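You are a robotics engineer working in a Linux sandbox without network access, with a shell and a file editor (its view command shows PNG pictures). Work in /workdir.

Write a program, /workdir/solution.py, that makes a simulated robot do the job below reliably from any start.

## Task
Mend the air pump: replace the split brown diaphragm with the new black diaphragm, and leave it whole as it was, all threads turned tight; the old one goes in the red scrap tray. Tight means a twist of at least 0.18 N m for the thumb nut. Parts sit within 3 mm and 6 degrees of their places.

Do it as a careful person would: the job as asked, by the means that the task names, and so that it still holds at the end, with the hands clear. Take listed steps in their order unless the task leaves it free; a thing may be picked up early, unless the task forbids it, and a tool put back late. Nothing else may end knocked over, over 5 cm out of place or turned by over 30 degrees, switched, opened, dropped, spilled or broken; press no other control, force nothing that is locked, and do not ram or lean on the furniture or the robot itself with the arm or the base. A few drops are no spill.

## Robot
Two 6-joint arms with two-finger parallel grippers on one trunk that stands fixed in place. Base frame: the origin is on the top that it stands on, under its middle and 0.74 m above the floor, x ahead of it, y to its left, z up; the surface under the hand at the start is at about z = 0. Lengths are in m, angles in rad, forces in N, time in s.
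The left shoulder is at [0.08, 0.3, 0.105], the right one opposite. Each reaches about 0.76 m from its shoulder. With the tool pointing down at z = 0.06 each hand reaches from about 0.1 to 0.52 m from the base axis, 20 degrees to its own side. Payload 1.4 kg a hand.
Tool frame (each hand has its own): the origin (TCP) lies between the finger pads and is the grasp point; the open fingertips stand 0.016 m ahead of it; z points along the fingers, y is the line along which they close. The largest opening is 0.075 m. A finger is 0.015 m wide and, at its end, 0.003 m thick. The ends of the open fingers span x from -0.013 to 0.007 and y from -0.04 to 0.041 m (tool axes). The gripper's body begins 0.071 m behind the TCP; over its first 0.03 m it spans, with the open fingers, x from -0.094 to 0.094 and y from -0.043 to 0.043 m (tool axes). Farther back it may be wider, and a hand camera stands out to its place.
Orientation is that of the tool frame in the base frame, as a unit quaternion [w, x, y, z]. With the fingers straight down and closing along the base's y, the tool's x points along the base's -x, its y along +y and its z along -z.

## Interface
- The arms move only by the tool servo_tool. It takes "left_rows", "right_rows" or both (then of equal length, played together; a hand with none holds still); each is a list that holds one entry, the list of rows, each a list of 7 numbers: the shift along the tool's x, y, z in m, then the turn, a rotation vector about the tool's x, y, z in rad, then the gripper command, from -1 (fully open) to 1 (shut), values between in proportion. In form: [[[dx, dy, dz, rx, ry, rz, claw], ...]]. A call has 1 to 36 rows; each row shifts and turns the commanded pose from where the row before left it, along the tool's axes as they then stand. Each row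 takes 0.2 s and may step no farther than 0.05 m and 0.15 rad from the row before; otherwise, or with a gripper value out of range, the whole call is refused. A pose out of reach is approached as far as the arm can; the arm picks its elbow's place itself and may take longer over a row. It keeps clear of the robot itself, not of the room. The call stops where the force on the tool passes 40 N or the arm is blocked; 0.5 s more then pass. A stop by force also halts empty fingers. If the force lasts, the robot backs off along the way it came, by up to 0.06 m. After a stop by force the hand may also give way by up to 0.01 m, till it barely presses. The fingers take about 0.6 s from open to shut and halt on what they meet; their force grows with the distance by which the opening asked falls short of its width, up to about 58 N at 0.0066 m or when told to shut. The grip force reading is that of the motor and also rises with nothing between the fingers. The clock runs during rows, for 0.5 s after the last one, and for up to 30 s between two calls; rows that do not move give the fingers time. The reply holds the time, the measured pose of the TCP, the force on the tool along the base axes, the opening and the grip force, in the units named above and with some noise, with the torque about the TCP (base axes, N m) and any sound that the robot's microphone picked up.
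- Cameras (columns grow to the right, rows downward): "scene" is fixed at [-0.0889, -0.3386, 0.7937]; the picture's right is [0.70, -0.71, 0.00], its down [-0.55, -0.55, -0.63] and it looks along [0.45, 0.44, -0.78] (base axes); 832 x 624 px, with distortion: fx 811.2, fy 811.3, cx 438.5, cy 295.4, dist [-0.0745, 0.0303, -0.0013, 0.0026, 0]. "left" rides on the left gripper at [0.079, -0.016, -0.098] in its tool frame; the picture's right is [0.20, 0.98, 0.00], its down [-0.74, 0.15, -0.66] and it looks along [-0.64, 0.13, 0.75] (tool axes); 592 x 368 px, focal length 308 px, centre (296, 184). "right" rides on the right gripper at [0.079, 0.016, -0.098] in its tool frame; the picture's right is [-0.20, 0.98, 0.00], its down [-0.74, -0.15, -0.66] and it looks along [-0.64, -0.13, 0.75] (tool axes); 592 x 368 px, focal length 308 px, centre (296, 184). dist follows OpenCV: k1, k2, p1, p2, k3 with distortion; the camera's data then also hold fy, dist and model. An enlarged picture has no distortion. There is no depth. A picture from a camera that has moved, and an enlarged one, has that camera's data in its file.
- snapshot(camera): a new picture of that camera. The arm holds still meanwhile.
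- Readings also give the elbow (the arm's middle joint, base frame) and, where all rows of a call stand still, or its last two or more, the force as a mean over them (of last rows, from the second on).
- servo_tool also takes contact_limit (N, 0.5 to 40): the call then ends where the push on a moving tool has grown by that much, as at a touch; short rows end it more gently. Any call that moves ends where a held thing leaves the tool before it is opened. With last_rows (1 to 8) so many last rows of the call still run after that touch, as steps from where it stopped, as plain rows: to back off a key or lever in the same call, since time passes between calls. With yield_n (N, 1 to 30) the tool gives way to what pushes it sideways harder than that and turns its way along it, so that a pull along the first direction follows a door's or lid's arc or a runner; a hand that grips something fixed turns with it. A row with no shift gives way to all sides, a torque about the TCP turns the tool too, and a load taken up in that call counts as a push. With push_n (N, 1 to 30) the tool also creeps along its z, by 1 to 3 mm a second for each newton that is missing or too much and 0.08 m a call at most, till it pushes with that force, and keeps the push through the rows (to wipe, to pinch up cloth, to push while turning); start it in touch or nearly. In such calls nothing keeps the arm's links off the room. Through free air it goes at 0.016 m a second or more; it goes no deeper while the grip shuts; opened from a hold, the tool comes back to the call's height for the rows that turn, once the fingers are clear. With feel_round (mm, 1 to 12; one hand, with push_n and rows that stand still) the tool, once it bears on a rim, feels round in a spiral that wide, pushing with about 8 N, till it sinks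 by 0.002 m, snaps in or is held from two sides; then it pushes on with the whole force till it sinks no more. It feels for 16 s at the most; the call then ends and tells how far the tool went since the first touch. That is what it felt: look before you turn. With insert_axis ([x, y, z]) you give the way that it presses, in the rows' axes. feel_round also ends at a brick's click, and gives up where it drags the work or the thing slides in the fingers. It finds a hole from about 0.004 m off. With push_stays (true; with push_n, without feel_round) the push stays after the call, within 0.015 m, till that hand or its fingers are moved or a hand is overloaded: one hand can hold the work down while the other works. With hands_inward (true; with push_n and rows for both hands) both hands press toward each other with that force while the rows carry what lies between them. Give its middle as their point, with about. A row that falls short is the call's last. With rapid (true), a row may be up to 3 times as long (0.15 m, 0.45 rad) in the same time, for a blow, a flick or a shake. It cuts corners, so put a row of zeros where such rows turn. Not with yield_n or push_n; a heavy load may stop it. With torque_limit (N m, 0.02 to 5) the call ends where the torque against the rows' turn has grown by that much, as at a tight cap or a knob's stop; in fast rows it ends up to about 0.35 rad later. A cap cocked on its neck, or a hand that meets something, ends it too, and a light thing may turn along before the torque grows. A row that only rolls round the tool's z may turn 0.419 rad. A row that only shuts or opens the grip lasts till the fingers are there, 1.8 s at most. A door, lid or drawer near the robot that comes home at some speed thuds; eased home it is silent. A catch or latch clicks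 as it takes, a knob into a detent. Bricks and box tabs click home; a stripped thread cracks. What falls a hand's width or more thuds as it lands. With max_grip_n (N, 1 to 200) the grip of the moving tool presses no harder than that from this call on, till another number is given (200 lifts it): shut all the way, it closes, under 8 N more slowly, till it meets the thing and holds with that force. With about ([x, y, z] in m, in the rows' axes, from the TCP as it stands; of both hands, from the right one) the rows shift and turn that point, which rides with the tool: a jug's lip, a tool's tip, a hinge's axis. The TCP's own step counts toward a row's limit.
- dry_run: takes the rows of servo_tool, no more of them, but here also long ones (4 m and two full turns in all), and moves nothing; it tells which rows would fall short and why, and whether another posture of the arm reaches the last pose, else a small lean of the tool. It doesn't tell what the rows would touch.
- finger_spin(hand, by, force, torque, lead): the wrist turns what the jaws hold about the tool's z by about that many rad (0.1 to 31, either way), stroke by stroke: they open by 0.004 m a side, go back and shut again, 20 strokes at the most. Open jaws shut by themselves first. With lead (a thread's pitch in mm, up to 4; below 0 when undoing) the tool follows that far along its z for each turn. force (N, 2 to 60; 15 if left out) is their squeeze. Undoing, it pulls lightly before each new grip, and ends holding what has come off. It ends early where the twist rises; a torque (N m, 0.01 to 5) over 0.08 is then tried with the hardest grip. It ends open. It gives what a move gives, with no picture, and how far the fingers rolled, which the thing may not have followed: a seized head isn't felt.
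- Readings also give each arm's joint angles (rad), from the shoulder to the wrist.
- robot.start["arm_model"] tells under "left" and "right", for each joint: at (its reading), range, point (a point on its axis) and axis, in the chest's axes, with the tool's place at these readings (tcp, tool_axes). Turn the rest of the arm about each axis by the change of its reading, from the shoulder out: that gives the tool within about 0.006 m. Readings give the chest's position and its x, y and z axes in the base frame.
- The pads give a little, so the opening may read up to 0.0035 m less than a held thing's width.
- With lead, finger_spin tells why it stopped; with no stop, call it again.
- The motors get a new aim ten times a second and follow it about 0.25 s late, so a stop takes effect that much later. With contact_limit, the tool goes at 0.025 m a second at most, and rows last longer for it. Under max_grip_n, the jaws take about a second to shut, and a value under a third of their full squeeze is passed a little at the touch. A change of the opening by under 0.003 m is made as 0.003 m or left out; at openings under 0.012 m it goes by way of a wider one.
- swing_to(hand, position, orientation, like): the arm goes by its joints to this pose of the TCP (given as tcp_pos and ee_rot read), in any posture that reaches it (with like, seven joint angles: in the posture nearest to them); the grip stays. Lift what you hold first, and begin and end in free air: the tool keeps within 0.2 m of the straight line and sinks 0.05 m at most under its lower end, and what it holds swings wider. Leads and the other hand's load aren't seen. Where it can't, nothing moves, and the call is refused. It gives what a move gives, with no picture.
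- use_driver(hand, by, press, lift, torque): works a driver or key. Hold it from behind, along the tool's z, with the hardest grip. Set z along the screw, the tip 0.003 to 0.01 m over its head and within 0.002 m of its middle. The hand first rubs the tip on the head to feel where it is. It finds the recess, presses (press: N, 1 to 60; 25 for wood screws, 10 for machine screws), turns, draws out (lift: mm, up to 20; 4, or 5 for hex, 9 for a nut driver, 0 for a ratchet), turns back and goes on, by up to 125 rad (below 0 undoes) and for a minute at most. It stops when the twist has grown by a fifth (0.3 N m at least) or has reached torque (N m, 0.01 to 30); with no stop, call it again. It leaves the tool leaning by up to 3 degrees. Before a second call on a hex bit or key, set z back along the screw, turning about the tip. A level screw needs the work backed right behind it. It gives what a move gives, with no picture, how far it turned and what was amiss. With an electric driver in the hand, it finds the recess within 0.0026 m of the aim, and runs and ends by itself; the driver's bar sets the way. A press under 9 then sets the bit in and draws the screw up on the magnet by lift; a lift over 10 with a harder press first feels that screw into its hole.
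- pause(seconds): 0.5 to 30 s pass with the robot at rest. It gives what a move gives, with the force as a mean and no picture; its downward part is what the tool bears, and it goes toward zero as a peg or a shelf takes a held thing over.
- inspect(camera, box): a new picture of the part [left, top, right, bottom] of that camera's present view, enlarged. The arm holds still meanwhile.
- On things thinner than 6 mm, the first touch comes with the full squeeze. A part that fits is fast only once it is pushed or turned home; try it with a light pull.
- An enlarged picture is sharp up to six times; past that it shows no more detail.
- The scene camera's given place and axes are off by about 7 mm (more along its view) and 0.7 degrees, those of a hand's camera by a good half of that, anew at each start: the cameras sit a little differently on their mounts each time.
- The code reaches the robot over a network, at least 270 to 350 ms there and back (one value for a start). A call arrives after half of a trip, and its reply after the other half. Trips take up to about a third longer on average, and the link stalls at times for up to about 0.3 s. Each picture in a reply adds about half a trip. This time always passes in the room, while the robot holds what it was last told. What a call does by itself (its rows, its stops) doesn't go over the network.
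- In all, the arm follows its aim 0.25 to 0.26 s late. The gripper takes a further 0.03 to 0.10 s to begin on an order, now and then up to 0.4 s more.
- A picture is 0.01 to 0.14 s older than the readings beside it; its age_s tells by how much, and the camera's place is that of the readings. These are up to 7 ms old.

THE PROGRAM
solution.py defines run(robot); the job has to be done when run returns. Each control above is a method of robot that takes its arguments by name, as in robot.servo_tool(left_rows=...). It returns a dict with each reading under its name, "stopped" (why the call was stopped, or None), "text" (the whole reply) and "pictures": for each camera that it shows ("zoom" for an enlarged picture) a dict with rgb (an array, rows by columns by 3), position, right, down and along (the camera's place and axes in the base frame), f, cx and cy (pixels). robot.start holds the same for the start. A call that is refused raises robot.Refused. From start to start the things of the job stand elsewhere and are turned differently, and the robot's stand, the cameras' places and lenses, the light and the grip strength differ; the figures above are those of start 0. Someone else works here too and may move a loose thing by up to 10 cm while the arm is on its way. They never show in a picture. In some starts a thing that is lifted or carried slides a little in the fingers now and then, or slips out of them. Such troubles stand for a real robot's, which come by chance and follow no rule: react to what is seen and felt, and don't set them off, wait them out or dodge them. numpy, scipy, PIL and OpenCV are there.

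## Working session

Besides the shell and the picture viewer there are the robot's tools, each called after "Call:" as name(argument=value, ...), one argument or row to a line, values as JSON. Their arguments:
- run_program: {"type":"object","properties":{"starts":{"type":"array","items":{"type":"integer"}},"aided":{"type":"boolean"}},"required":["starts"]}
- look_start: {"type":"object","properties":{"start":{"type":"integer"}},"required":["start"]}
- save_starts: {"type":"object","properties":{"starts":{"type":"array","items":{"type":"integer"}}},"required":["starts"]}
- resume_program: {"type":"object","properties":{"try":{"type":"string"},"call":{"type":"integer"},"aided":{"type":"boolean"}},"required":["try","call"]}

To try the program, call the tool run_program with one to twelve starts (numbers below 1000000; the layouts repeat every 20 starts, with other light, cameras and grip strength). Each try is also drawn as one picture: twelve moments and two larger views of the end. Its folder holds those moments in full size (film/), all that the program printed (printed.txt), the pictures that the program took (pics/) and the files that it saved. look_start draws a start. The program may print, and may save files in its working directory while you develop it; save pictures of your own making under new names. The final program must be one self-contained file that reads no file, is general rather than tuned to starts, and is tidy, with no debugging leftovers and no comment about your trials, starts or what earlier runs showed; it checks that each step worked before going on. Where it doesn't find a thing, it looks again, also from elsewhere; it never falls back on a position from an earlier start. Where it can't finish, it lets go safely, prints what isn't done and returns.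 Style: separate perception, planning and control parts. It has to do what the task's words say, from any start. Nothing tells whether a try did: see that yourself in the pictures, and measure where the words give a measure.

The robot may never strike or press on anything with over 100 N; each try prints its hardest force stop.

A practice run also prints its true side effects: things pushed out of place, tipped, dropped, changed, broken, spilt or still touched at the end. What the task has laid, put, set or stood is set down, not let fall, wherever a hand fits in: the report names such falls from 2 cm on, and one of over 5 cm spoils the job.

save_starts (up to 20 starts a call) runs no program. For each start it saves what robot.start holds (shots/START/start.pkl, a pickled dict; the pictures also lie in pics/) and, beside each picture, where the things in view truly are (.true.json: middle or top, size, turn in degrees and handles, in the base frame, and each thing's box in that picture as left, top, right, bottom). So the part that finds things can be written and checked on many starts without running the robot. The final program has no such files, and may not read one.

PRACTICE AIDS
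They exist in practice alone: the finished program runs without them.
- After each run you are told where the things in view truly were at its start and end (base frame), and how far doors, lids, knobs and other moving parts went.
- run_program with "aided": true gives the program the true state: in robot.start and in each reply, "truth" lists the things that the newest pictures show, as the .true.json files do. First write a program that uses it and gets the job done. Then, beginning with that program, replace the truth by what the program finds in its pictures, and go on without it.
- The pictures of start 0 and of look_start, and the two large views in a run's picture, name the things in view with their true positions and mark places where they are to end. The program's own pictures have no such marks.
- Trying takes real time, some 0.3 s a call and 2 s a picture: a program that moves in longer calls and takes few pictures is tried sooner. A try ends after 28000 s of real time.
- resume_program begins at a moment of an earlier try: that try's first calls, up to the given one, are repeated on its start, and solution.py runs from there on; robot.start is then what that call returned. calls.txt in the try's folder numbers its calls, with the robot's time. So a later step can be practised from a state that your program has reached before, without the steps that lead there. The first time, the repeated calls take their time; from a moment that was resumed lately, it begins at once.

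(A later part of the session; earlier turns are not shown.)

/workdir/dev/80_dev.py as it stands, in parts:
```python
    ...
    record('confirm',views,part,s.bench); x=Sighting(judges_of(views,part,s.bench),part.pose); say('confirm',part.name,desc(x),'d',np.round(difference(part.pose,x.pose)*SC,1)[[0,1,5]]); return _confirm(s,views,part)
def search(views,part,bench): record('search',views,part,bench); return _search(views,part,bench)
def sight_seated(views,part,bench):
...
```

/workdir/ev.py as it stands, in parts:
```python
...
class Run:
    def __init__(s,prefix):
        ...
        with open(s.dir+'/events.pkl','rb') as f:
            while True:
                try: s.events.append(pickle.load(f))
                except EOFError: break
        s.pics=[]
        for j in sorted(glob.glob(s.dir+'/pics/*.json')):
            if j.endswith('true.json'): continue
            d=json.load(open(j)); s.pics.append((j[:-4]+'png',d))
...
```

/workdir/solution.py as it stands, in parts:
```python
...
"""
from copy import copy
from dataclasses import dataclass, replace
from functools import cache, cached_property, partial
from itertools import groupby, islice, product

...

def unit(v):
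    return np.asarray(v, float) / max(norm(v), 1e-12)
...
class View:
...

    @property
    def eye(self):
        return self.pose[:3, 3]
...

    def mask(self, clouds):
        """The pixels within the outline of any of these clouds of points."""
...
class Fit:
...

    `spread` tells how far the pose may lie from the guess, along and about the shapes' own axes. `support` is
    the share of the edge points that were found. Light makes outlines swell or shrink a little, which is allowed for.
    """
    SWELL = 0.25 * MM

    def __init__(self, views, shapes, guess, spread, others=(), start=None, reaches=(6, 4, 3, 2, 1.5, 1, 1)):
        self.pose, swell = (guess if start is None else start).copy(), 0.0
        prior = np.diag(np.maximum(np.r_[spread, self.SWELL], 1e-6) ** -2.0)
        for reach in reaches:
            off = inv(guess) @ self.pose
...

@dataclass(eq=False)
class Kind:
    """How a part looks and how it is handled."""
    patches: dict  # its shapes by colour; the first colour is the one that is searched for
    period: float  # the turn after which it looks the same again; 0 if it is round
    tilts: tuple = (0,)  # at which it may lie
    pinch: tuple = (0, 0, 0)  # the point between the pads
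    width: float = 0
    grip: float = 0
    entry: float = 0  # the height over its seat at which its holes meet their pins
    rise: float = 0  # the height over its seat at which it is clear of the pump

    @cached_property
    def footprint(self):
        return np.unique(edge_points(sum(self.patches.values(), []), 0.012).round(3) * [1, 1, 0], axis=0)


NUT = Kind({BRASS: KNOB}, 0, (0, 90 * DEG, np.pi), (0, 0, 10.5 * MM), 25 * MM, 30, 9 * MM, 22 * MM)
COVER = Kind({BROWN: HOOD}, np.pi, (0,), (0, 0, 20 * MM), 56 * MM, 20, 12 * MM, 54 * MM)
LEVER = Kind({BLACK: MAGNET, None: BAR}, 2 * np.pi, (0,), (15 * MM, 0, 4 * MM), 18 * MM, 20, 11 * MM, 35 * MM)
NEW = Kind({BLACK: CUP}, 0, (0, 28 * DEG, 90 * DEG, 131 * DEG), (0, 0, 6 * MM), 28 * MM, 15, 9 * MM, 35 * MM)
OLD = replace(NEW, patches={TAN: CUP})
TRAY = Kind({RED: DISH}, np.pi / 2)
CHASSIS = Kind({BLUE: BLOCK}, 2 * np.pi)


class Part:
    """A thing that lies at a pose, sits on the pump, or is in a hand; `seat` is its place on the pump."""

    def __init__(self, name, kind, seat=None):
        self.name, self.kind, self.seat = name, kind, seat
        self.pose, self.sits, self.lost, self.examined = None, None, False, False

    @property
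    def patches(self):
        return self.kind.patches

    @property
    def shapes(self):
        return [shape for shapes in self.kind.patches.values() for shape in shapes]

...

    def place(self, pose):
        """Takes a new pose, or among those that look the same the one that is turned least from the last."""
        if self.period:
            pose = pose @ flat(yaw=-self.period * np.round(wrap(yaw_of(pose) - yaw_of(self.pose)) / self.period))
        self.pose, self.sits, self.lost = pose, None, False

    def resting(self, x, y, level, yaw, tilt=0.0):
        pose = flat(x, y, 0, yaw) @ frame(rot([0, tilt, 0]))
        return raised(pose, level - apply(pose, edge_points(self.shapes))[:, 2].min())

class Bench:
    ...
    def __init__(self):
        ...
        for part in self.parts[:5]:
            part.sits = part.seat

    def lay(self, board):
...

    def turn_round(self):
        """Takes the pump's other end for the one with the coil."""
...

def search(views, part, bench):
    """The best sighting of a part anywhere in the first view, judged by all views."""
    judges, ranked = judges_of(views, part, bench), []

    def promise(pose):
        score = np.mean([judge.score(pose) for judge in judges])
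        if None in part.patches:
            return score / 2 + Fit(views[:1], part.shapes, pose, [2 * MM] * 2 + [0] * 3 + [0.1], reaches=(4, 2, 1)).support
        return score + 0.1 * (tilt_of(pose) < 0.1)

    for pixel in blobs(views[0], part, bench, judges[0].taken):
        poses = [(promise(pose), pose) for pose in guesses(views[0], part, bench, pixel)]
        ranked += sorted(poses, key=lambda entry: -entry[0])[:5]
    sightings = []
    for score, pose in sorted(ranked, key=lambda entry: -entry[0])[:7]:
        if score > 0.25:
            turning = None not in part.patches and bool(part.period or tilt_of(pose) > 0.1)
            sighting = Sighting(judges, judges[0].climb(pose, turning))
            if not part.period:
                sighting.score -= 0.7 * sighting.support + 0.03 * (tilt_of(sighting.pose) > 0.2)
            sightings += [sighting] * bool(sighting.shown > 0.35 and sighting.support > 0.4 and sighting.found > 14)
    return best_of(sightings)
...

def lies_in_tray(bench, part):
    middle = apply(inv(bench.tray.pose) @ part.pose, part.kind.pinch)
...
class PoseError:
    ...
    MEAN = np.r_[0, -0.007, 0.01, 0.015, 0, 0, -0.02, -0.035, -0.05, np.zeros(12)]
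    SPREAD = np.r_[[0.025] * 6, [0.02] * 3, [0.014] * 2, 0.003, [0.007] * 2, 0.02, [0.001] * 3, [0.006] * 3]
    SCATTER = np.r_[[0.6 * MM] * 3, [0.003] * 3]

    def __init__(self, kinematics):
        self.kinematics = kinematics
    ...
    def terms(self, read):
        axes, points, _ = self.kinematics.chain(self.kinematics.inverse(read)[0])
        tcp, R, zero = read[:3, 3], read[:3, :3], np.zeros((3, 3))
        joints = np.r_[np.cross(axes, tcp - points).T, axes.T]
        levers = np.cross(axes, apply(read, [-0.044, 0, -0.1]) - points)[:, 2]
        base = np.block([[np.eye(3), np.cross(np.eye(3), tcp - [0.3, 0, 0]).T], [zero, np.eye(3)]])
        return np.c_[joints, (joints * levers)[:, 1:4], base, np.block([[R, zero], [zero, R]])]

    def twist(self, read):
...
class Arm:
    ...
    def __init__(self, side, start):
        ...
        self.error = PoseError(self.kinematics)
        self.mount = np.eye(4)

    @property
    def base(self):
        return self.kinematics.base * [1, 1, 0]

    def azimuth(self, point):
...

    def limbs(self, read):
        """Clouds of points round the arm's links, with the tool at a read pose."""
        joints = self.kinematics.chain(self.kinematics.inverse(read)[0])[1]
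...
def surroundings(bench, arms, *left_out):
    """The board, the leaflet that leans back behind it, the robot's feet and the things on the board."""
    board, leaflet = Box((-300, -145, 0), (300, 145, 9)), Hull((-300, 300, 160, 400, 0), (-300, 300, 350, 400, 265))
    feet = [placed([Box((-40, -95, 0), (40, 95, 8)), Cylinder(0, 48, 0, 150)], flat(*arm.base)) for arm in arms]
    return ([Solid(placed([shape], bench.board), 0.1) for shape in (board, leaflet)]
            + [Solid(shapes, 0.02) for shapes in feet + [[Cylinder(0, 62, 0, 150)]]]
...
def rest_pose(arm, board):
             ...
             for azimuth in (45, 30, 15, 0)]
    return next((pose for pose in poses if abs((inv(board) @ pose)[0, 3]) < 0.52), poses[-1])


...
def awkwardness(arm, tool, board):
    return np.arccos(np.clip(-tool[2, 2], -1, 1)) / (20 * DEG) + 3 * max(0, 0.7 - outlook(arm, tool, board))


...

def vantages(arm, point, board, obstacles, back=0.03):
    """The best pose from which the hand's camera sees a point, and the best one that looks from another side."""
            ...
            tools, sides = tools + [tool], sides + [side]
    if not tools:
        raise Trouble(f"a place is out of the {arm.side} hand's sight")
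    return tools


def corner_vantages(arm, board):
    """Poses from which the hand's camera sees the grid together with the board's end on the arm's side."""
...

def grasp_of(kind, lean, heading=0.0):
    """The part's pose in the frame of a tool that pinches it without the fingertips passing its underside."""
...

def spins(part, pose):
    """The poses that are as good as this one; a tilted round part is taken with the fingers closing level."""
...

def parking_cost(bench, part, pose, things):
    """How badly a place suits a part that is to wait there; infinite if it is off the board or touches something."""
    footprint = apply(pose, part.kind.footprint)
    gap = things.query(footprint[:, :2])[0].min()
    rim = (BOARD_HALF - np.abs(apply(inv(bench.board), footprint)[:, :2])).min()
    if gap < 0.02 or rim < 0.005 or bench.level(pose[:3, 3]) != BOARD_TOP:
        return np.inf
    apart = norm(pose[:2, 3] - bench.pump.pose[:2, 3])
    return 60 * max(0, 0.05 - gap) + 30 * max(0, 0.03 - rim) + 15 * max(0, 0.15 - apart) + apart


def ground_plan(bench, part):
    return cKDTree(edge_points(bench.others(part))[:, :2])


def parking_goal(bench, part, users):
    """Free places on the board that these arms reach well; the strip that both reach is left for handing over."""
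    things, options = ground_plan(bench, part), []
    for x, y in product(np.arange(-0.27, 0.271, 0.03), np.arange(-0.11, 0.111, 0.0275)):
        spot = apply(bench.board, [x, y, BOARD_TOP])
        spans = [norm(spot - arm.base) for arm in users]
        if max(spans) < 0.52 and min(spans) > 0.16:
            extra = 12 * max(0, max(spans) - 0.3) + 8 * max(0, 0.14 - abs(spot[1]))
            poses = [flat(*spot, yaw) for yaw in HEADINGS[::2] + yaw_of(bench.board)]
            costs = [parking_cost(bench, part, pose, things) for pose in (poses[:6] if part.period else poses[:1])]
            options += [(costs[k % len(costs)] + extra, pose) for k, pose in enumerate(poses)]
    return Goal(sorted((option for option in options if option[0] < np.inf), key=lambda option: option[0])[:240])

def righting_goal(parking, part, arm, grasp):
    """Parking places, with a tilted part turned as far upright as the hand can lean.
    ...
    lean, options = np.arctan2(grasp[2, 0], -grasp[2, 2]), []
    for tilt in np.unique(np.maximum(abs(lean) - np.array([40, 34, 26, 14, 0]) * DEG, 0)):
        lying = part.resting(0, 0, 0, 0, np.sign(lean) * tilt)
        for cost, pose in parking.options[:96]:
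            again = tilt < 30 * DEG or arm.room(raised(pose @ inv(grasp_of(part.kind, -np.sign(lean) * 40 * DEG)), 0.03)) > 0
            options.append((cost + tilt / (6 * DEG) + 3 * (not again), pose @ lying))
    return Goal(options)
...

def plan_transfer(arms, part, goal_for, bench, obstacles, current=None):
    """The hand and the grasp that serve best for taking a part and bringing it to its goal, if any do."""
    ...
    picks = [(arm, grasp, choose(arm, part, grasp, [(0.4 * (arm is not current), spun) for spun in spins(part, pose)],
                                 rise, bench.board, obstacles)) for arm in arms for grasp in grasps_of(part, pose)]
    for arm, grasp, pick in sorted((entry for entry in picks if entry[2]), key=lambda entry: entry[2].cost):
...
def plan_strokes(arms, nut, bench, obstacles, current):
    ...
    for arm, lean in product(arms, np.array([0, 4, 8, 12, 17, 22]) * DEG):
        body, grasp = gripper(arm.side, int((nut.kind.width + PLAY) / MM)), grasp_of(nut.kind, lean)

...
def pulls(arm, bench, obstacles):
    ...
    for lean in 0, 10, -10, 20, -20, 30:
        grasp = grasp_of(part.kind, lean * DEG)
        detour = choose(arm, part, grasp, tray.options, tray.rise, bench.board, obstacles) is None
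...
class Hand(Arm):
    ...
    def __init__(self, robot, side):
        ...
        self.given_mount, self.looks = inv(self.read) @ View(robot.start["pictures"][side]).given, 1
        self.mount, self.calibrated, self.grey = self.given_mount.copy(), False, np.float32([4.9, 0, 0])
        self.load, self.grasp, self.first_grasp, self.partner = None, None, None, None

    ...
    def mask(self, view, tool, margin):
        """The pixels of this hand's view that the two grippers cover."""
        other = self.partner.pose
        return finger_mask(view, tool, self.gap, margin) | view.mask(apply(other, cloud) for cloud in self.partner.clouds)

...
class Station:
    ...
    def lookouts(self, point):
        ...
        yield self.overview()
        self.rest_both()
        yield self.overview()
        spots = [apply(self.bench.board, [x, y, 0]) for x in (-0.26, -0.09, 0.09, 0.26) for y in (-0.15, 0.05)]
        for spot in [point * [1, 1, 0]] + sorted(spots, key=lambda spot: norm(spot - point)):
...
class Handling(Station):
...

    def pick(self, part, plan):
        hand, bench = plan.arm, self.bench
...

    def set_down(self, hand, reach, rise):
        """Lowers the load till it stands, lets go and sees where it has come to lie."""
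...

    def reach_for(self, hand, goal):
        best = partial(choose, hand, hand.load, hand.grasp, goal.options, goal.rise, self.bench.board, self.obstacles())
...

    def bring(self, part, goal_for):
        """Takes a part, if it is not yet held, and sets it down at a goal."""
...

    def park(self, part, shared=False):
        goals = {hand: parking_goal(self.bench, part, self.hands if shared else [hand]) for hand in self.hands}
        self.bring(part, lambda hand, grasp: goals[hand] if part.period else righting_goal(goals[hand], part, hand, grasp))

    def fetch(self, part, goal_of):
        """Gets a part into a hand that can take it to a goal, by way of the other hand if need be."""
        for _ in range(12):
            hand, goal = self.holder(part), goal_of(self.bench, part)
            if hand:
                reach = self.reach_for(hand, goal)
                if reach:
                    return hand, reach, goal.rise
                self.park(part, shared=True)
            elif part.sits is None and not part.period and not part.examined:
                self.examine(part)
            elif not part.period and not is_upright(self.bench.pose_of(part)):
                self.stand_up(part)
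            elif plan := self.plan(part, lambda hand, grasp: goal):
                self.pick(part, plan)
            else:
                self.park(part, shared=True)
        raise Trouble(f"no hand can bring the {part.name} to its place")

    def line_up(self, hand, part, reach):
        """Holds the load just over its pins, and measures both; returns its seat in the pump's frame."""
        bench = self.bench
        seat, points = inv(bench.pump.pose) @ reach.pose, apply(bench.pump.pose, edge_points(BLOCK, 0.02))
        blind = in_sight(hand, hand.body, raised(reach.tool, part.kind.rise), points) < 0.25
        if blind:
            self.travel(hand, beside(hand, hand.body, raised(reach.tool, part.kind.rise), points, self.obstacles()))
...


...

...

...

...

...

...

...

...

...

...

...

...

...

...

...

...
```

```bash
cd /workdir; cat > src/55_station.py <<'EOF'


# ======================================================================================
# Control: getting the hands about, and keeping track of the things
# ======================================================================================

class Station:
    """The two hands at the bench."""

    def __init__(self, robot):
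        self.robot, self.bench, self.current, self.recent = robot, Bench(), None, []
        self.hands = left, right = Hand(robot, "left"), Hand(robot, "right")
        left.partner, right.partner = right, left

    def obstacles(self, *left_out):
        held = [hand.load for hand in self.hands if hand.load]
        return [] if self.bench.board is None else surroundings(self.bench, self.hands, *left_out, *held)

    def travel(self, hand, goal, tolerance=8 * MM):
        obstacles = self.obstacles() + [Solid(placed(hand.partner.body.shapes, hand.partner.pose), 0.015)]
        hand.follow(route(hand, hand.body, hand.pose, goal, obstacles), tolerance)

    def rest(self, hand):
        pose = rest_pose(hand, self.bench.board)
        if norm(difference(hand.pose, pose)[:3]) > 0.04:
            self.travel(hand, pose, 0.02)

    def rest_both(self):
        for hand in sorted(self.hands, key=lambda hand: hand is not self.current):
            self.rest(hand)

    def use(self, hand):
        """Gives a hand the bench to itself."""
        self.rest(hand.partner)
        self.current = hand

    def nearest_hand(self, point):
        return min(self.hands, key=lambda hand: norm(hand.base - point) - 0.1 * (hand is self.current) + 0.3 * bool(hand.load))

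    def calibrate(self, hand):
        """Learns how the hand's camera sits and where the board lies before it."""
        bench = self.bench
        self.use(hand)
        for tool in survey_poses(hand):
            self.travel(hand, tool, 0.02)
            if hand.mount is hand.given_mount and not hand.measure_mount():
                continue
            view = hand.picture()
            expected, board = view.tool, find_board(view)
            if board is not None:
                if bench.board is None:
                    off = difference(view.tool, expected)
                    bench.board = flat(*off[:2]) @ about(view.tool[:3, 3], UP * off[5] / 2) @ board
                view.pose = bench.board @ inv(board) @ view.pose
                hand.learn(view)
                hand.grey, hand.calibrated = view.balance(bench.board, hand.grey), True
                return self.recent.append(view)
        raise Trouble(f"the {hand.side} hand's camera does not make out the board")

    def views(self, hand, points=None):
        """A picture, and a close-up of the points if there are any."""
        view = hand.look(self.bench.board)
        return [view] if points is None else [view, hand.close_up(view, points)]

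    def hover(self, point, back=0.03):
        """Takes a hand to one vantage on a point after the other, and yields it there."""
        hand = self.nearest_hand(point)
        self.use(hand)
        for tool in vantages(hand, point, self.bench.board, self.obstacles(), back):
            self.travel(hand, tool)
            yield hand

    def lookouts(self, part):
        """Views from ever more places, beginning where a part was last seen."""
        near = (self.current.pose if part.pose is None else part.pose)[:3, 3] * [1, 1, 0]
        spots = [apply(self.bench.board, [x, y, 0]) for x in (-0.27, -0.09, 0.09, 0.27) for y in (-0.16, 0.04)]
        for spot in [near] * (part.pose is not None) + sorted(spots, key=lambda spot: norm(spot - near)):
            for hand in self.hover(spot):
                self.recent += self.views(hand)
                yield self.recent[-1]

    def examine(self, part, point):
        """Looks at a point from two sides, and places the part if it shows there."""
        bench, close_ups = self.bench, []
        ring = point + Cylinder.spokes(HEADINGS[::3]) * (np.abs(part.kind.footprint).max() + 0.025)
        for hand in self.hover(point, 0.03 if part.period else 0.08):
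            view, close_up = self.views(hand, ring)
            self.recent.append(view)
            close_ups.append(close_up)
        sighting = close_ups and (search(close_ups, part, bench) or search(close_ups[::-1], part, bench))
        if sighting:
            part.place(sighting.pose)
            if part.seat is not None and not bench.pump.lost and is_on_pins(part, inv(bench.pump.pose) @ part.pose):
                part.sits, part.astray = inv(bench.pump.pose) @ part.pose, False

    def find(self, part):
        """Follows up whatever looks like a lost part; the poorer leads wait till the whole bench has been seen."""
        lookouts, pending, tried, seen = self.lookouts(part), [], [], 0
        while part.lost:
            pending += [lead for view in self.recent[seen:] for lead in leads(view, part, self.bench)]
            pending = [(score, point) for score, point in pending if all(norm(point - other) > 0.03 for other in tried)]
            seen, (score, point) = len(self.recent), max(pending, key=lambda lead: lead[0], default=(0, None))
            if score > 0.5 and len(tried) < 10 or next(lookouts, None) is None:
                if point is None or len(tried) > 16:
                    raise Trouble(f"the {part.name} cannot be found")
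                tried.append(point)
                self.examine(part, point)

    def forget(self, part):
        """Gives up what is known of a part's place, and the pictures from before."""
        for hand in self.hands:
            if hand.load is part:
                hand.load = None
        part.pose, part.sits, part.lost, self.recent = self.bench.pose_of(part), None, True, []
        part.astray = part.seat is not None

    def confirm(self, views, part):
        """Measures a loose part, or the pump, which should be where it was last seen."""
        sighting = sight_again(views, part, self.bench)
        if sighting is None:
            raise Lost(part)
        if norm(sighting.pose[:3, 3] - part.pose[:3, 3]) > 0.012:
            raise Lost(part, "has moved")
        part.place(sighting.pose)

    def measure(self, views, part):
        """Measures a part where it lies, or where it sits on the pump."""
        bench = self.bench
        if part.sits is None:
            return self.confirm(views, part)
        self.confirm(views, bench.pump)
        sighting = sight_seated(views, part, bench)
        if sighting is None:
            raise Lost(part)
        part.sits = inv(bench.pump.pose) @ sighting.pose

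    def views_of(self, part):
        """Takes a hand over a part, and returns what it sees there."""
        for hand in self.hover(self.bench.pose_of(part)[:3, 3]):
            return self.views(hand)
        raise Trouble(f"the {part.name} is out of the hands' sight")
EOF
cat > /tmp/e.py <<'EOF'
from sub import *
# fit with spread along other axes
sub('20','''    `spread` tells how far the pose may lie from the guess, along and about the shapes' own axes. `support` is
    the share of the edge points that were found. Light makes outlines swell or shrink a little, which is allowed for.
''','''    `spread` tells how far the pose may lie from the guess, along and about the shapes' own axes or, with `level`,
    the base's. `support` is the share of the edge points that were found. Light makes outlines swell or shrink a
    little, which is allowed for.
''')
sub('20','''start=None, reaches=(6, 4, 3, 2, 1.5, 1, 1)):
        self.pose, swell = (guess if start is None else start).copy(), 0.0
        prior = np.diag(np.maximum(np.r_[spread, self.SWELL], 1e-6) ** -2.0)
''','''start=None, reaches=(6, 4, 3, 2, 1.5, 1, 1), level=False):
        self.pose, swell, spin = (guess if start is None else start).copy(), 0.0, np.eye(7)
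        if level:
            spin[:6, :6] = np.kron(np.eye(2), guess[:3, :3])
        prior = spin.T @ np.diag(np.maximum(np.r_[spread, self.SWELL], 1e-6) ** -2.0) @ spin
''')
sub('32','''    def __init__(self, judge, guess, spread=None, start=None):
        spread = spread or (self.FREE if tilt_of(guess) > 1e-3 else self.FLAT)
        fit = Fit(judge.views, judge.shapes, guess, spread, judge.others, start)
''','''    def __init__(self, judge, guess, spread=FLAT, start=None):
        fit = Fit(judge.views, judge.shapes, guess, spread, judge.others, start, level=spread is self.FLAT)
''')
cut('32','def search(','def sight_again','''def search(views, part, bench):
    """The best sighting of a part in the first view, judged by all views, if it is a convincing one."""
    judge, starts = Likeness(views, part, bench), []
    ranked = [(likeliest(judge, lying_poses(judge, bench, pixel), 4), pixel) for pixel in blobs(judge, bench.board)]
    for lying, pixel in sorted((entry for entry in ranked if entry[0]), key=lambda entry: -entry[0][0][0])[:2]:
        starts += [(judge.climb(pose, (0, 1, 5)), False) for _, pose in lying]
        if part.seat is not None:
            propped = likeliest(judge, propped_poses(judge, pixel, lying[0][1]), 3)
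            starts += [(judge.climb(pose, range(6)), True) for _, pose in propped]
    if part.seat is not None and not bench.pump.lost:
        starts.append((raised(bench.pump.pose @ part.seat, 3 * MM), True))
    sightings = []
    for pose, propped in starts:
        sighting = Sighting(judge, pose, Sighting.FREE if propped or abs(np.sin(tilt_of(pose))) > 0.1 else Sighting.FLAT)
        sighting.score -= 0.1 * propped + (0 if part.period else 0.6 * sighting.support)
        if sighting.likeness > 0.5 and sighting.support > 0.4 and sighting.shown > 0.3:
            sightings.append(sighting)
    return best_of(sightings)


''')
sub('32','''        best, extent = self.score(pose), np.ptp(self.points, axis=0).max()
''','''        best, extent = self.score(pose), np.ptp(self.points, axis=0).max()
        axes = [axis for axis in axes if axis < 3 or None not in self.part.patches]
''')
sub('32','''def lies_in_tray(bench, part):''','''def is_on_pins(part, sits):
    """Whether a part, at this pose in the pump's frame, has its holes over its pins."""
    off = difference(part.seat, sits)
    straight = tilt_of(sits) < 10 * DEG and (not part.period or abs(off[5]) < 4 * DEG)
    return straight and norm(off[:2]) < 3 * MM and off[2] < part.kind.entry - 1.5 * MM


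def is_seated(part):
    return part.sits is not None and is_on_pins(part, part.sits) and abs(lift_of(part)) < 3 * MM


def lift_of(part):
    """How far above its seat a part sits."""
    return part.sits[2, 3] - part.seat[2, 3]


def touches_something(bench, part):
    outline = apply(part.pose, edge_points(part.shapes))
    around = np.vstack([outline + 3 * MM * spoke for spoke in Cylinder.spokes(np.arange(4) * np.pi / 2)])
    return bench.levels(around, part).max() > BOARD_TOP + 2 * MM


def lies_in_tray(bench, part):''')
cut('30','    def turn_round(self):','    def loose(','')
sub('30','''    def members(self, left_out):''','''    def place(self, pose):
        """Where it turns out that its coil is at the other end, the outer parts keep their places in the room."""
        before = self.pose
        super().place(pose)
        if before is not None and self.pose[:3, 0] @ before[:3, 0] < 0:
            for part in (*self.bench.nuts, self.bench.cover):
                part.seat = flat(yaw=np.pi) @ part.seat

    def members(self, left_out):''')
# kinematics
cut('40','\n    def limbs(',None,'')
sub('40','[0.014] * 2, 0.003, [0.007] * 2, 0.02,','[0.016] * 2, 0.003, [0.007] * 2, 0.03,')
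sub('40','''        base = np.block([[np.eye(3), np.cross(np.eye(3), tcp - [0.3, 0, 0]).T], [zero, np.eye(3)]])
        return np.c_[joints, (joints * levers)[:, 1:4], base, np.block([[R, zero], [zero, R]])]
''','''        return np.c_[joints, (joints * levers)[:, 1:4], lever_to(tcp - self.CENTRE), np.kron(np.eye(2), R)]

    def base(self):
        """Where the arm's first joint truly stands."""
        return self.kinematics.base + (lever_to(self.kinematics.base - self.CENTRE) @ self.state[9:15])[:3]
''')
sub('40','tcp, R, zero = read[:3, 3], read[:3, :3], np.zeros((3, 3))','tcp, R = read[:3, 3], read[:3, :3]')
sub('40','''    SCATTER = np.r_[[0.6 * MM] * 3, [0.003] * 3]
''','''    SCATTER = np.r_[[0.6 * MM] * 3, [0.003] * 3]
    CENTRE = np.array([0.3, 0, 0])
''')
sub('40','''        self.mount = np.eye(4)

    @property
    def base(self):
        return self.kinematics.base * [1, 1, 0]
''','''        self.base, self.mount, self.mishaps = self.kinematics.base * [1, 1, 0], np.eye(4), []
''')
cut('00','def carried(','def unit(','''def lever_to(offset):
    """The matrix that gives, from a pose's twist, the twist of one that rides with it at this offset."""
    lever = np.eye(6)
    lever[:3, 3:] = np.cross(np.eye(3), offset).T
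    return lever


def carried(covariance, offset):
    return lever_to(offset) @ covariance @ lever_to(offset).T


''')
sub('00','from copy import copy\n','from collections import Counter\nfrom copy import copy\n')
sub('00','import groupby,','import dropwhile, groupby,')
# hand
sub('50','''carried(view.doubt, view.tool[:3, 3] - view.eye))
''','''carried(view.doubt, view.tool[:3, 3] - view.eye))
        self.base = self.error.base() * [1, 1, 0]

    def measure_mount(self):
        """Finds how the camera truly sits from pictures of the fingers; returns whether they showed well enough."""
        views = []
        for gap in (20 * MM, 45 * MM, OPEN):
            self.open(gap)
            views.append(self.picture())
        mount, support = fit_mount(views, self.given_mount)
        self.mounted = support > 0.4
        self.mount = mount if self.mounted else self.mount
        return self.mounted
''')
sub('50','''        self.mount, self.calibrated, self.grey = self.given_mount.copy(), False, np.float32([4.9, 0, 0])
''','''        self.mount, self.mounted, self.calibrated, self.grey = self.given_mount, False, False, np.float32([4.9, 0, 0])
''')
sub('55','if hand.mount is hand.given_mount and not hand.measure_mount():','if not hand.mounted and not hand.measure_mount():')
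cut('50','    @property\n    def clouds','    def mask(','')
sub('50','''        other = self.partner.pose
        return finger_mask(view, self.gap, margin) | view.mask(apply(other, cloud) for cloud in self.partner.clouds)''','''        return finger_mask(view, self.gap, margin) | view.mask(clouds(placed(self.partner.empty.shapes, self.partner.pose)))''')
# planning
sub('45','''    return next((pose for pose in poses if abs((inv(board) @ pose)[0, 3]) < 0.52), poses[-1])
''','''    return next((pose for pose in poses if board is not None and abs((inv(board) @ pose)[0, 3]) < 0.52), poses[-1])


def survey_poses(arm):
    """Poses from which the hand's camera looks over the top before the robot, to one side and the other."""
    return [flat(*arm.base, -azimuth * DEG * np.sign(arm.base[1])) @ pointing_down([0.25, 0, 0.13], 0)
            for azimuth in (30, 0, 55, 15, 75)]
''')
sub('45','''    return np.arccos(np.clip(-tool[2, 2], -1, 1)) / (20 * DEG) + 3 * max(0, 0.7 - outlook(arm, tool, board))
''','''    """Grows as the hand leans, as it sees less of the grid, and near poses at which things have gone wrong."""
    mishaps = sum(np.exp(-np.sum((difference(tool, pose) / np.repeat([0.1, 0.6], 3)) ** 2)) for pose in arm.mishaps)
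    return np.arccos(np.clip(-tool[2, 2], -1, 1)) / (20 * DEG) + 3 * max(0, 0.7 - outlook(arm, tool, board)) + mishaps
''')
sub('45','''    if not tools:
        raise Trouble(f"a place is out of the {arm.side} hand's sight")
''','')
cut('45','def corner_vantages(','def grasp_of(','')
sub('45','obstacles, back=0.03):','obstacles, back):')
cut('45','def grasp_of(','def spins(','''def grasp_of(pinch, lean, heading=0.0):
    """A part's pose in the frame of a tool that pinches it at a point without the fingertips passing its underside."""
    beyond = 7 * MM
    if abs(lean) < 60 * DEG:
        beyond = min(beyond, (pinch[2] - 2 * MM - 4 * MM * abs(np.sin(lean))) / np.cos(lean))
    return inv(pointing_down(pinch, heading, lean) @ flat(z=beyond - FINGERTIP))


def is_upright(pose):
    return tilt_of(pose) < 10 * DEG


def grasps_of(part, pose, pinch):
    if not is_upright(pose) and not part.period:
        leans = tilt_of(pose) + np.array([-40, -34, -27, -18, -8, 0, 12, 25]) * DEG
        return [grasp_of(pinch, sign * lean) for sign in (1, -1) for lean in leans]
    return [grasp_of(pinch, lean * DEG, heading) for lean in (0, 6, -6, 12, -12, 19, -19, 27, -27)
            for heading in ((0, np.pi) if part.period else (0,))]


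''')
cut('45','def parking_cost(','def righting_goal(','''def parking_cost(bench, part, pose, things):
    """How badly a place suits a part that is to wait there; infinite if it is off the board or close to something."""
    footprint = apply(pose, part.kind.footprint)
    gap = things.query(footprint[:, :2])[0].min()
    rim = (BOARD_HALF - np.abs(apply(inv(bench.board), footprint)[:, :2])).min()
    if gap < 0.02 or rim < 0.005:
        return np.inf
    apart = norm(pose[:2, 3] - bench.pump.pose[:2, 3])
    return 60 * max(0, 0.05 - gap) + 30 * max(0, 0.03 - rim) + 15 * max(0, 0.15 - apart) + apart


def parking_goal(bench, part, users):
    """Free places on the board that these arms reach well; the strip that both reach is left for handing over."""
    things, options = cKDTree(edge_points(bench.others(part))[:, :2]), []
    spots = apply(bench.board, [(x, y, BOARD_TOP) for x in np.linspace(-0.27, 0.27, 19) for y in np.linspace(-0.11, 0.11, 9)])
    for spot in spots[bench.levels(spots, part) < BOARD_TOP + 1 * MM]:
        spans = [norm(spot - arm.base) for arm in users]
        if max(spans) < 0.52 and min(spans) > 0.16:
            extra = 12 * max(0, max(spans) - 0.3) + 8 * max(0, 0.14 - abs(spot[1]))
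            poses = [flat(*spot, yaw) for yaw in HEADINGS[::2] + yaw_of(bench.board)]
            costs = [parking_cost(bench, part, pose, things) for pose in (poses[:6] if part.period else poses[:1])]
            options += [(costs[k % len(costs)] + extra, pose) for k, pose in enumerate(poses)]
    return Goal(sorted((option for option in options if option[0] < np.inf), key=lambda option: option[0])[:240])


''')
sub('45','part.resting(0, 0, 0, 0, np.sign(lean) * tilt)','part.resting(np.sign(lean) * tilt)')
sub('45','''        for cost, pose in parking.options[:96]:
            again = tilt < 30 * DEG or arm.room(raised(pose @ inv(grasp_of(part.kind, -np.sign(lean) * 40 * DEG)), 0.03)) > 0
''','''        for cost, pose in parking.options[:96]:
            again = tilt < 30 * DEG or arm.room(raised(pose @ inv(other_way), 0.03)) > 0
''')
sub('45','''    for tilt in np.unique(np.maximum(abs(lean)''','''    other_way = grasp_of(part.kind.pinch, -np.sign(lean) * 40 * DEG)
    for tilt in np.unique(np.maximum(abs(lean)''')
sub('45','''def plan_transfer(arms, part, goal_for, bench, obstacles, current=None):''','''def plan_transfer(arms, part, pinch, goal_for, bench, obstacles, current):''')
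sub('45','''rise, bench.board, obstacles)) for arm in arms for grasp in grasps_of(part, pose)]''','''rise, bench.board, obstacles)) for arm in arms for grasp in grasps_of(part, pose, pinch)]''')
sub('47','grasp_of(nut.kind, lean)','grasp_of(nut.kind.pinch, lean)'); sub('47','grasp_of(part.kind, lean * DEG)','grasp_of(part.kind.pinch, lean * DEG)')
sub('42','''    board, leaflet = Box((-300, -145, 0), (300, 145, 9)), Hull((-300, 300, 160, 400, 0), (-300, 300, 350, 400, 265))
''','''    leaflet = Hull((-300, 300, 160, 400, 0), (-300, 300, 350, 400, 265))
''')
sub('42','for shape in (board, leaflet)]','for shape in (*BOARD, leaflet)]')
sub('30','''    slants: tuple = ((0, 0),)  # the rolls and pitches, in degrees, at which it may be propped on something
''','''    slants: tuple = ((0, 0),)  # the rolls and pitches, in degrees, at which it may be propped on something
    spares: tuple = ()  # other points, as x and z in millimetres, at which it can be pinched where room is short
''')
sub('30','(-55, 0), (90, 0)))','(-55, 0), (90, 0)), ((0, 31), (30, 24), (-30, 24)))')
sub('30','(0, 30), (0, -30)))','(0, 30), (0, -30)), ((-2, 4), (36, 4), (-22, 4)))')
# skills
cut('57','    def set_down(','    def reach_for(','''    def peek(self, hand, tool, points):
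        """Views of the points from beside a pose, if the load would hide them from there."""
        if in_sight(hand, hand.body, tool, points) > 0.25:
            return None
        self.travel(hand, beside(hand, hand.body, tool, points, self.obstacles()))
        return self.views(hand, points)

    def set_down(self, hand, reach, rise):
        """Lowers the load till it stands, lets go and sees where it has come to lie."""
        part, above = hand.load, raised(reach.tool, rise)
        patch = apply(reach.pose, part.kind.footprint + 0.012 * np.sign(part.kind.footprint))
        if views := self.peek(hand, above, patch):
            self.check_place(views, patch)
        self.travel(hand, above)
        self.check_place(self.check_hold(hand), patch)
        tool = reach.pose @ inv(hand.grasp)
        if hand.room(tool) < -0.03 or headroom(hand.empty, raised(tool, SLACK), self.obstacles()) < -2 * MM:
            raise Trouble(f"the {part.name} has shifted in the fingers")
        hand.move(raised(tool, 6 * MM), 2 * MM)
        hand.sink(hand.pose[2, 3] - tool[2, 3] + 1.5 * MM)
        hand.open(part.kind.width + PLAY)
        part.place(reach.pose)
        part.astray = False
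        hand.move(raised(tool, 0.03))
        if is_upright(reach.pose):
            self.confirm(self.views(hand), part)
        else:
            self.forget(part)
            self.find(part)

    def check_place(self, views, patch):
        """Makes sure that the tray is under a part that goes into it, and that any other place is still bare."""
        if norm(patch.mean(0) - self.bench.tray.pose[:3, 3]) < 0.03:
            self.confirm(views, self.bench.tray)
        elif part := intruder(views[0], patch, self.bench):
            raise Lost(part, "has moved")

    def plan(self, part, goal_for, spares=()):
        """How to take a part to a goal: by its usual grasp, else by the first of the spare ones that serves."""
        obstacles = self.obstacles(part)
        plans = (plan_transfer(self.hands, part, pinch, goal_for, self.bench, obstacles, self.current)
                 for pinch in [part.kind.pinch] + [(x * MM, 0, z * MM) for x, z in spares])
        return next(filter(None, plans), None)

''')
sub('32','''def intruder(views, patch, bench):
    """A loose part that turns out to lie on a patch of the board which was thought to be bare."""
    view = views[0]
''','''def intruder(view, patch, bench):
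    """A loose part that turns out to lie on a patch of the board which was thought to be bare."""
''')
cut('57','    def bring(','    def line_up(','''    def park(self, part, shared=False):
        """Takes a part, if it is not yet held, and sets it down in a free place; a round one as upright as may be."""
        goals = {hand: parking_goal(self.bench, part, self.hands if shared else [hand]) for hand in self.hands}

        def goal_for(hand, grasp):
            return goals[hand] if part.period else righting_goal(goals[hand], part, hand, grasp)

        if not self.holder(part):
            plan = self.plan(part, goal_for, part.kind.spares)
            if plan is None:
                raise Trouble(f"no hand can move the {part.name}")
            self.pick(part, plan)
        hand = self.holder(part)
        goal = goal_for(hand, hand.grasp)
        reach = self.reach_for(hand, goal)
        if reach is None:
            raise Trouble(f"the {hand.side} hand has no place for the {part.name}")
        self.set_down(hand, reach, goal.rise)

    def fetch(self, part, goal_of):
        """Gets a part into a hand that can take it to a goal, by way of the other hand if need be."""
        for _ in range(12):
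            hand, goal = self.holder(part), goal_of(self.bench, part)
            if hand:
                if reach := self.reach_for(hand, goal):
                    return hand, reach, goal.rise
                self.park(part, shared=True)
            elif not is_upright(self.bench.pose_of(part)):
                self.park(part)
            elif plan := self.plan(part, lambda hand, grasp: goal):
                self.pick(part, plan)
            else:
                self.park(part, shared=True)
        raise Trouble(f"no hand can bring the {part.name} to its place")

''')
sub('57','''        seat, points = inv(bench.pump.pose) @ reach.pose, apply(bench.pump.pose, edge_points(BLOCK, 0.02))
        blind = in_sight(hand, hand.body, raised(reach.tool, part.kind.rise), points) < 0.25
        if blind:
            self.travel(hand, beside(hand, hand.body, raised(reach.tool, part.kind.rise), points, self.obstacles()))
            self.confirm(self.views(hand, points), bench.pump)
''','''        seat, aside = inv(bench.pump.pose) @ reach.pose, None
        if part is bench.cover:
            aside = self.peek(hand, raised(reach.tool, part.kind.rise), apply(bench.pump.pose, edge_points(BLOCK, 0.02)))
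        if aside:
            self.confirm(aside, bench.pump)
''')
sub('57','            if not blind:\n','            if not aside:\n')
sub('57','''        part.sits = part.seat
        hand.move(raised(hand.pose, 0.03))''','''        part.sits, part.astray = part.seat, False
        hand.move(raised(hand.pose, 0.03))''')
# job
cut('60','def lift_of(part):','    def strokes(','''@dataclass
class Step:
    """Something that is to be done, and the part that is handled in it."""
    name: str
    action: partial
    part: Part = None


class Job(Handling):

    def __init__(self, robot):
        super().__init__(robot)
        self.undone, self.tight, self.checked, self.troubled = {}, set(), False, False

    def steps(self):
        """What is left to do, in its order, as things now stand."""
        bench, steps = self.bench, []

        def add(name, action, part):
            steps.append(Step(name.format(part.name), partial(action, part), part))

        for hand in sorted(self.hands, key=lambda hand: len(hand.mishaps)):
            if not hand.calibrated:
                steps.append(Step(f"find the board with the {hand.side} hand", partial(self.calibrate, hand)))
        steps += [Step(f"find the {part.name}", partial(self.find, part)) for part in bench.parts if part.lost]
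        for part in bench.loose(bench.old):
            if part.astray and not self.holder(part) and touches_something(bench, part):
                add("move the {} out of the way", self.park, part)
        unfitted = list(dropwhile(is_seated, [bench.new, bench.lever, bench.cover]))
        for part in bench.nuts + unfitted[:0:-1] if unfitted else []:
            if part.sits is not None:
                add("take off the {}", self.take_off, part)
        if bench.old.sits is not None or bench.old.astray or self.holder(bench.old) or not lies_in_tray(bench, bench.old):
            add("put the {} in the scrap tray", self.scrap, bench.old)
        for part in unfitted:
            add("fit the {}", self.fit_diaphragm if part is bench.new else self.put_back, part)
        for nut in bench.nuts:
            if unfitted or nut not in self.tight:
                add("screw on and tighten the {}", self.fit_nut, nut)
        return steps + [Step("check the work", partial(self.inspect))] * (not self.checked)

    def take_off(self, part):
        if part.kind is NUT:
            self.unscrew(part)
        elif part is self.bench.lever:
            self.look_inside()
        self.park(part)

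''')
sub('60','''        while True:
            hand.turn(bench.pose_of(nut)[:3, 3], start - plan.heading(hand.pose))
            hand.move(plan.tool(bench.pose_of(nut), start), 2 * MM)
            self.measure(self.views(hand), nut)
''','''        while True:
            views = self.views(hand)
            hand.turn(bench.pose_of(nut)[:3, 3], start - plan.heading(hand.pose))
            hand.move(plan.tool(bench.pose_of(nut), start), 2 * MM)
            self.measure(views + self.views(hand), nut)
''')
sub('60','''        stiff = nut not in self.undone
''','''        stiff = nut not in self.undone
        self.tight.discard(nut)
''')
sub('60','''        """Turns the gripped nut slowly while pressing the pump down; returns the greatest twist that was felt."""
        start, point, felt = hand.read, apply(inv(hand.pose), pivot), 0.0
''','''        """Turns the gripped nut slowly while pressing the pump down; returns the greatest twist felt twice running."""
        start, point, felt, last = hand.read, apply(inv(hand.pose), pivot), 0.0, 0.0
''')
sub('60','''            felt = max(felt, -np.sign(angle) * hand.reading("wrist_torque")[2])
''','''            torque = -np.sign(angle) * hand.reading("wrist_torque")[2]
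            felt, last = max(felt, min(torque, last)), torque
''')
cut('60','    def take_off_nut(','    def fits_both(','''    def look_inside(self):
        """With the cover off it shows which end of the pump is which."""
        bench = self.bench
        judge = Likeness(self.views_of(bench.pump), bench.pump, bench)
        sighting = best_of(Sighting(judge, bench.pump.pose @ flat(yaw=yaw)) for yaw in (0, np.pi))
        if sighting is None:
            raise Lost(bench.pump)
        bench.pump.place(sighting.pose)
        self.measure(judge.views, bench.lever)

''')
sub('60','''            if Likeness(views[0], pump, [])(pump.pose)[1] > 0.4:''','''            if Likeness(views, pump)(pump.pose)[1].max() > 0.4:''')
cut('60','''        for hand in self.hands:
            if not hand.calibrated:
                self.use(hand)
                self.travel(hand, vantages''','''        self.rest_both()
        for hand in self.hands:
            hand.open(old''','')
cut('60','    def scrap_old(','    def push_home(','''    def scrap(self, old):
        if old.sits is not None:
            self.pull_off()
        self.set_down(*self.fetch(old, tray_goal))

''')
cut('60','    def fit_new(','    def start_nut(','''    def fit_diaphragm(self, new):
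        if new.sits is None:
            hand, reach, _ = self.fetch(new, seat_goal)
            self.engage(hand, new, reach)
        elif plan := self.plan(new, lambda hand, grasp: seat_goal(self.bench, new)):
            hand = self.seize(new, plan)
        else:
            raise Trouble("no hand gets at the new diaphragm")
        hand.shut(50)
        self.push_home(hand, new)
        self.let_go(hand, new)

    def put_back(self, part):
        hand, reach, _ = self.fetch(part, seat_goal)
        goal = self.engage(hand, part, reach)
        hand.sink(part.pose[2, 3] - goal[2, 3] + 2 * MM, 2 * MM)
        self.let_go(hand, part)

''')
sub('57','''edge_points(part.shapes))), part)
''','''edge_points(part.shapes))), part)
        if not is_seated(part):
            raise Trouble(f"the {part.name} does not sit in its place")
''')
cut('57','    def pick(self, part, plan):','    def peek(','''    def seize(self, part, plan):
        hand, bench = plan.arm, self.bench
        self.use(hand)
        spin = inv(bench.pose_of(part)) @ plan.pick.pose
        self.approach(hand, part, plan.pick.tool)
        self.grip(hand, part, part.kind.grip)
        hand.look(bench.board)
        self.take(hand, part, bench.pose_of(part) @ spin)
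        return hand

    def pick(self, part, plan):
        rise = 0.03 if part.sits is None else max(0.03, part.kind.rise)
        hand = self.seize(part, plan)
        hand.move(raised(hand.pose, rise), step=6 * MM)
        self.check_hold(hand)

''')
sub('60','''        nut.sits = raised(nut.seat, THREAD)
''','''        nut.sits, nut.astray = raised(nut.seat, THREAD), False
''')
sub('60','''                if twist > TIGHT + 0.05:
''','''                if twist > TIGHT + 0.04:
                    self.tight.add(nut)
''')
cut('60','    def inspect(self):','    def make_safe(','''    def inspect(self):
        """Looks once more at all that has been put in place; what is amiss comes back among the steps."""
        bench = self.bench
        for part in (*bench.nuts, bench.cover, bench.tray, bench.old):
            self.measure(self.views_of(part), part)
        self.tight, self.checked = set(filter(is_seated, bench.nuts)), True

''')
cut('60','    def give_up_on(','    def lower_loads(','''    def attempt(self, action):
        """Whether an action has worked; what has gone wrong in it is noted."""
        try:
            if self.troubled:
                self.make_safe()
            action()
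        except (Trouble, self.robot.Refused) as trouble:
            print(f"Trouble: {trouble}.")
            self.troubled, self.checked = True, False
            if self.current:
                self.current.mishaps.append(self.current.pose)
            if isinstance(trouble, Lost):
                self.forget(trouble.part)
                self.tight.discard(trouble.part)
        return not self.troubled

    def park_loads(self, kept=None):
        for hand in self.hands:
            if hand.load not in (None, kept):
                self.park(hand.load)

    def do(self, step):
        if step.part:
            self.park_loads(step.part)
        step.action()

    def work(self):
        """Takes the next step, over and over, till none is left or one has been tried too often."""
        tries = Counter()
        while (steps := self.steps()) and tries[steps[0].name] < 10:
            tries[steps[0].name] += 1
            self.attempt(partial(self.do, steps[0]))

''')
cut('60','    def finish(',None,'''    def finish(self):
        """Leaves the hands empty and clear of the work."""
        for action in (self.park_loads, self.lower_loads, self.rest_both):
            any(self.attempt(action) for _ in range(3))


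def run(robot):
    job = Job(robot)
    job.work()
    undone = [step.name for step in job.steps()]
    job.finish()
    print(f"Not done: {'; '.join(undone)}." if undone else "The pump is mended.")
''')
EOF
python3 /tmp/e.py; ./build.sh; python3 -m pyflakes solution.py 2>&1 | head
```

```text
2444 solution.py
python3.13: No module named pyflakes
```

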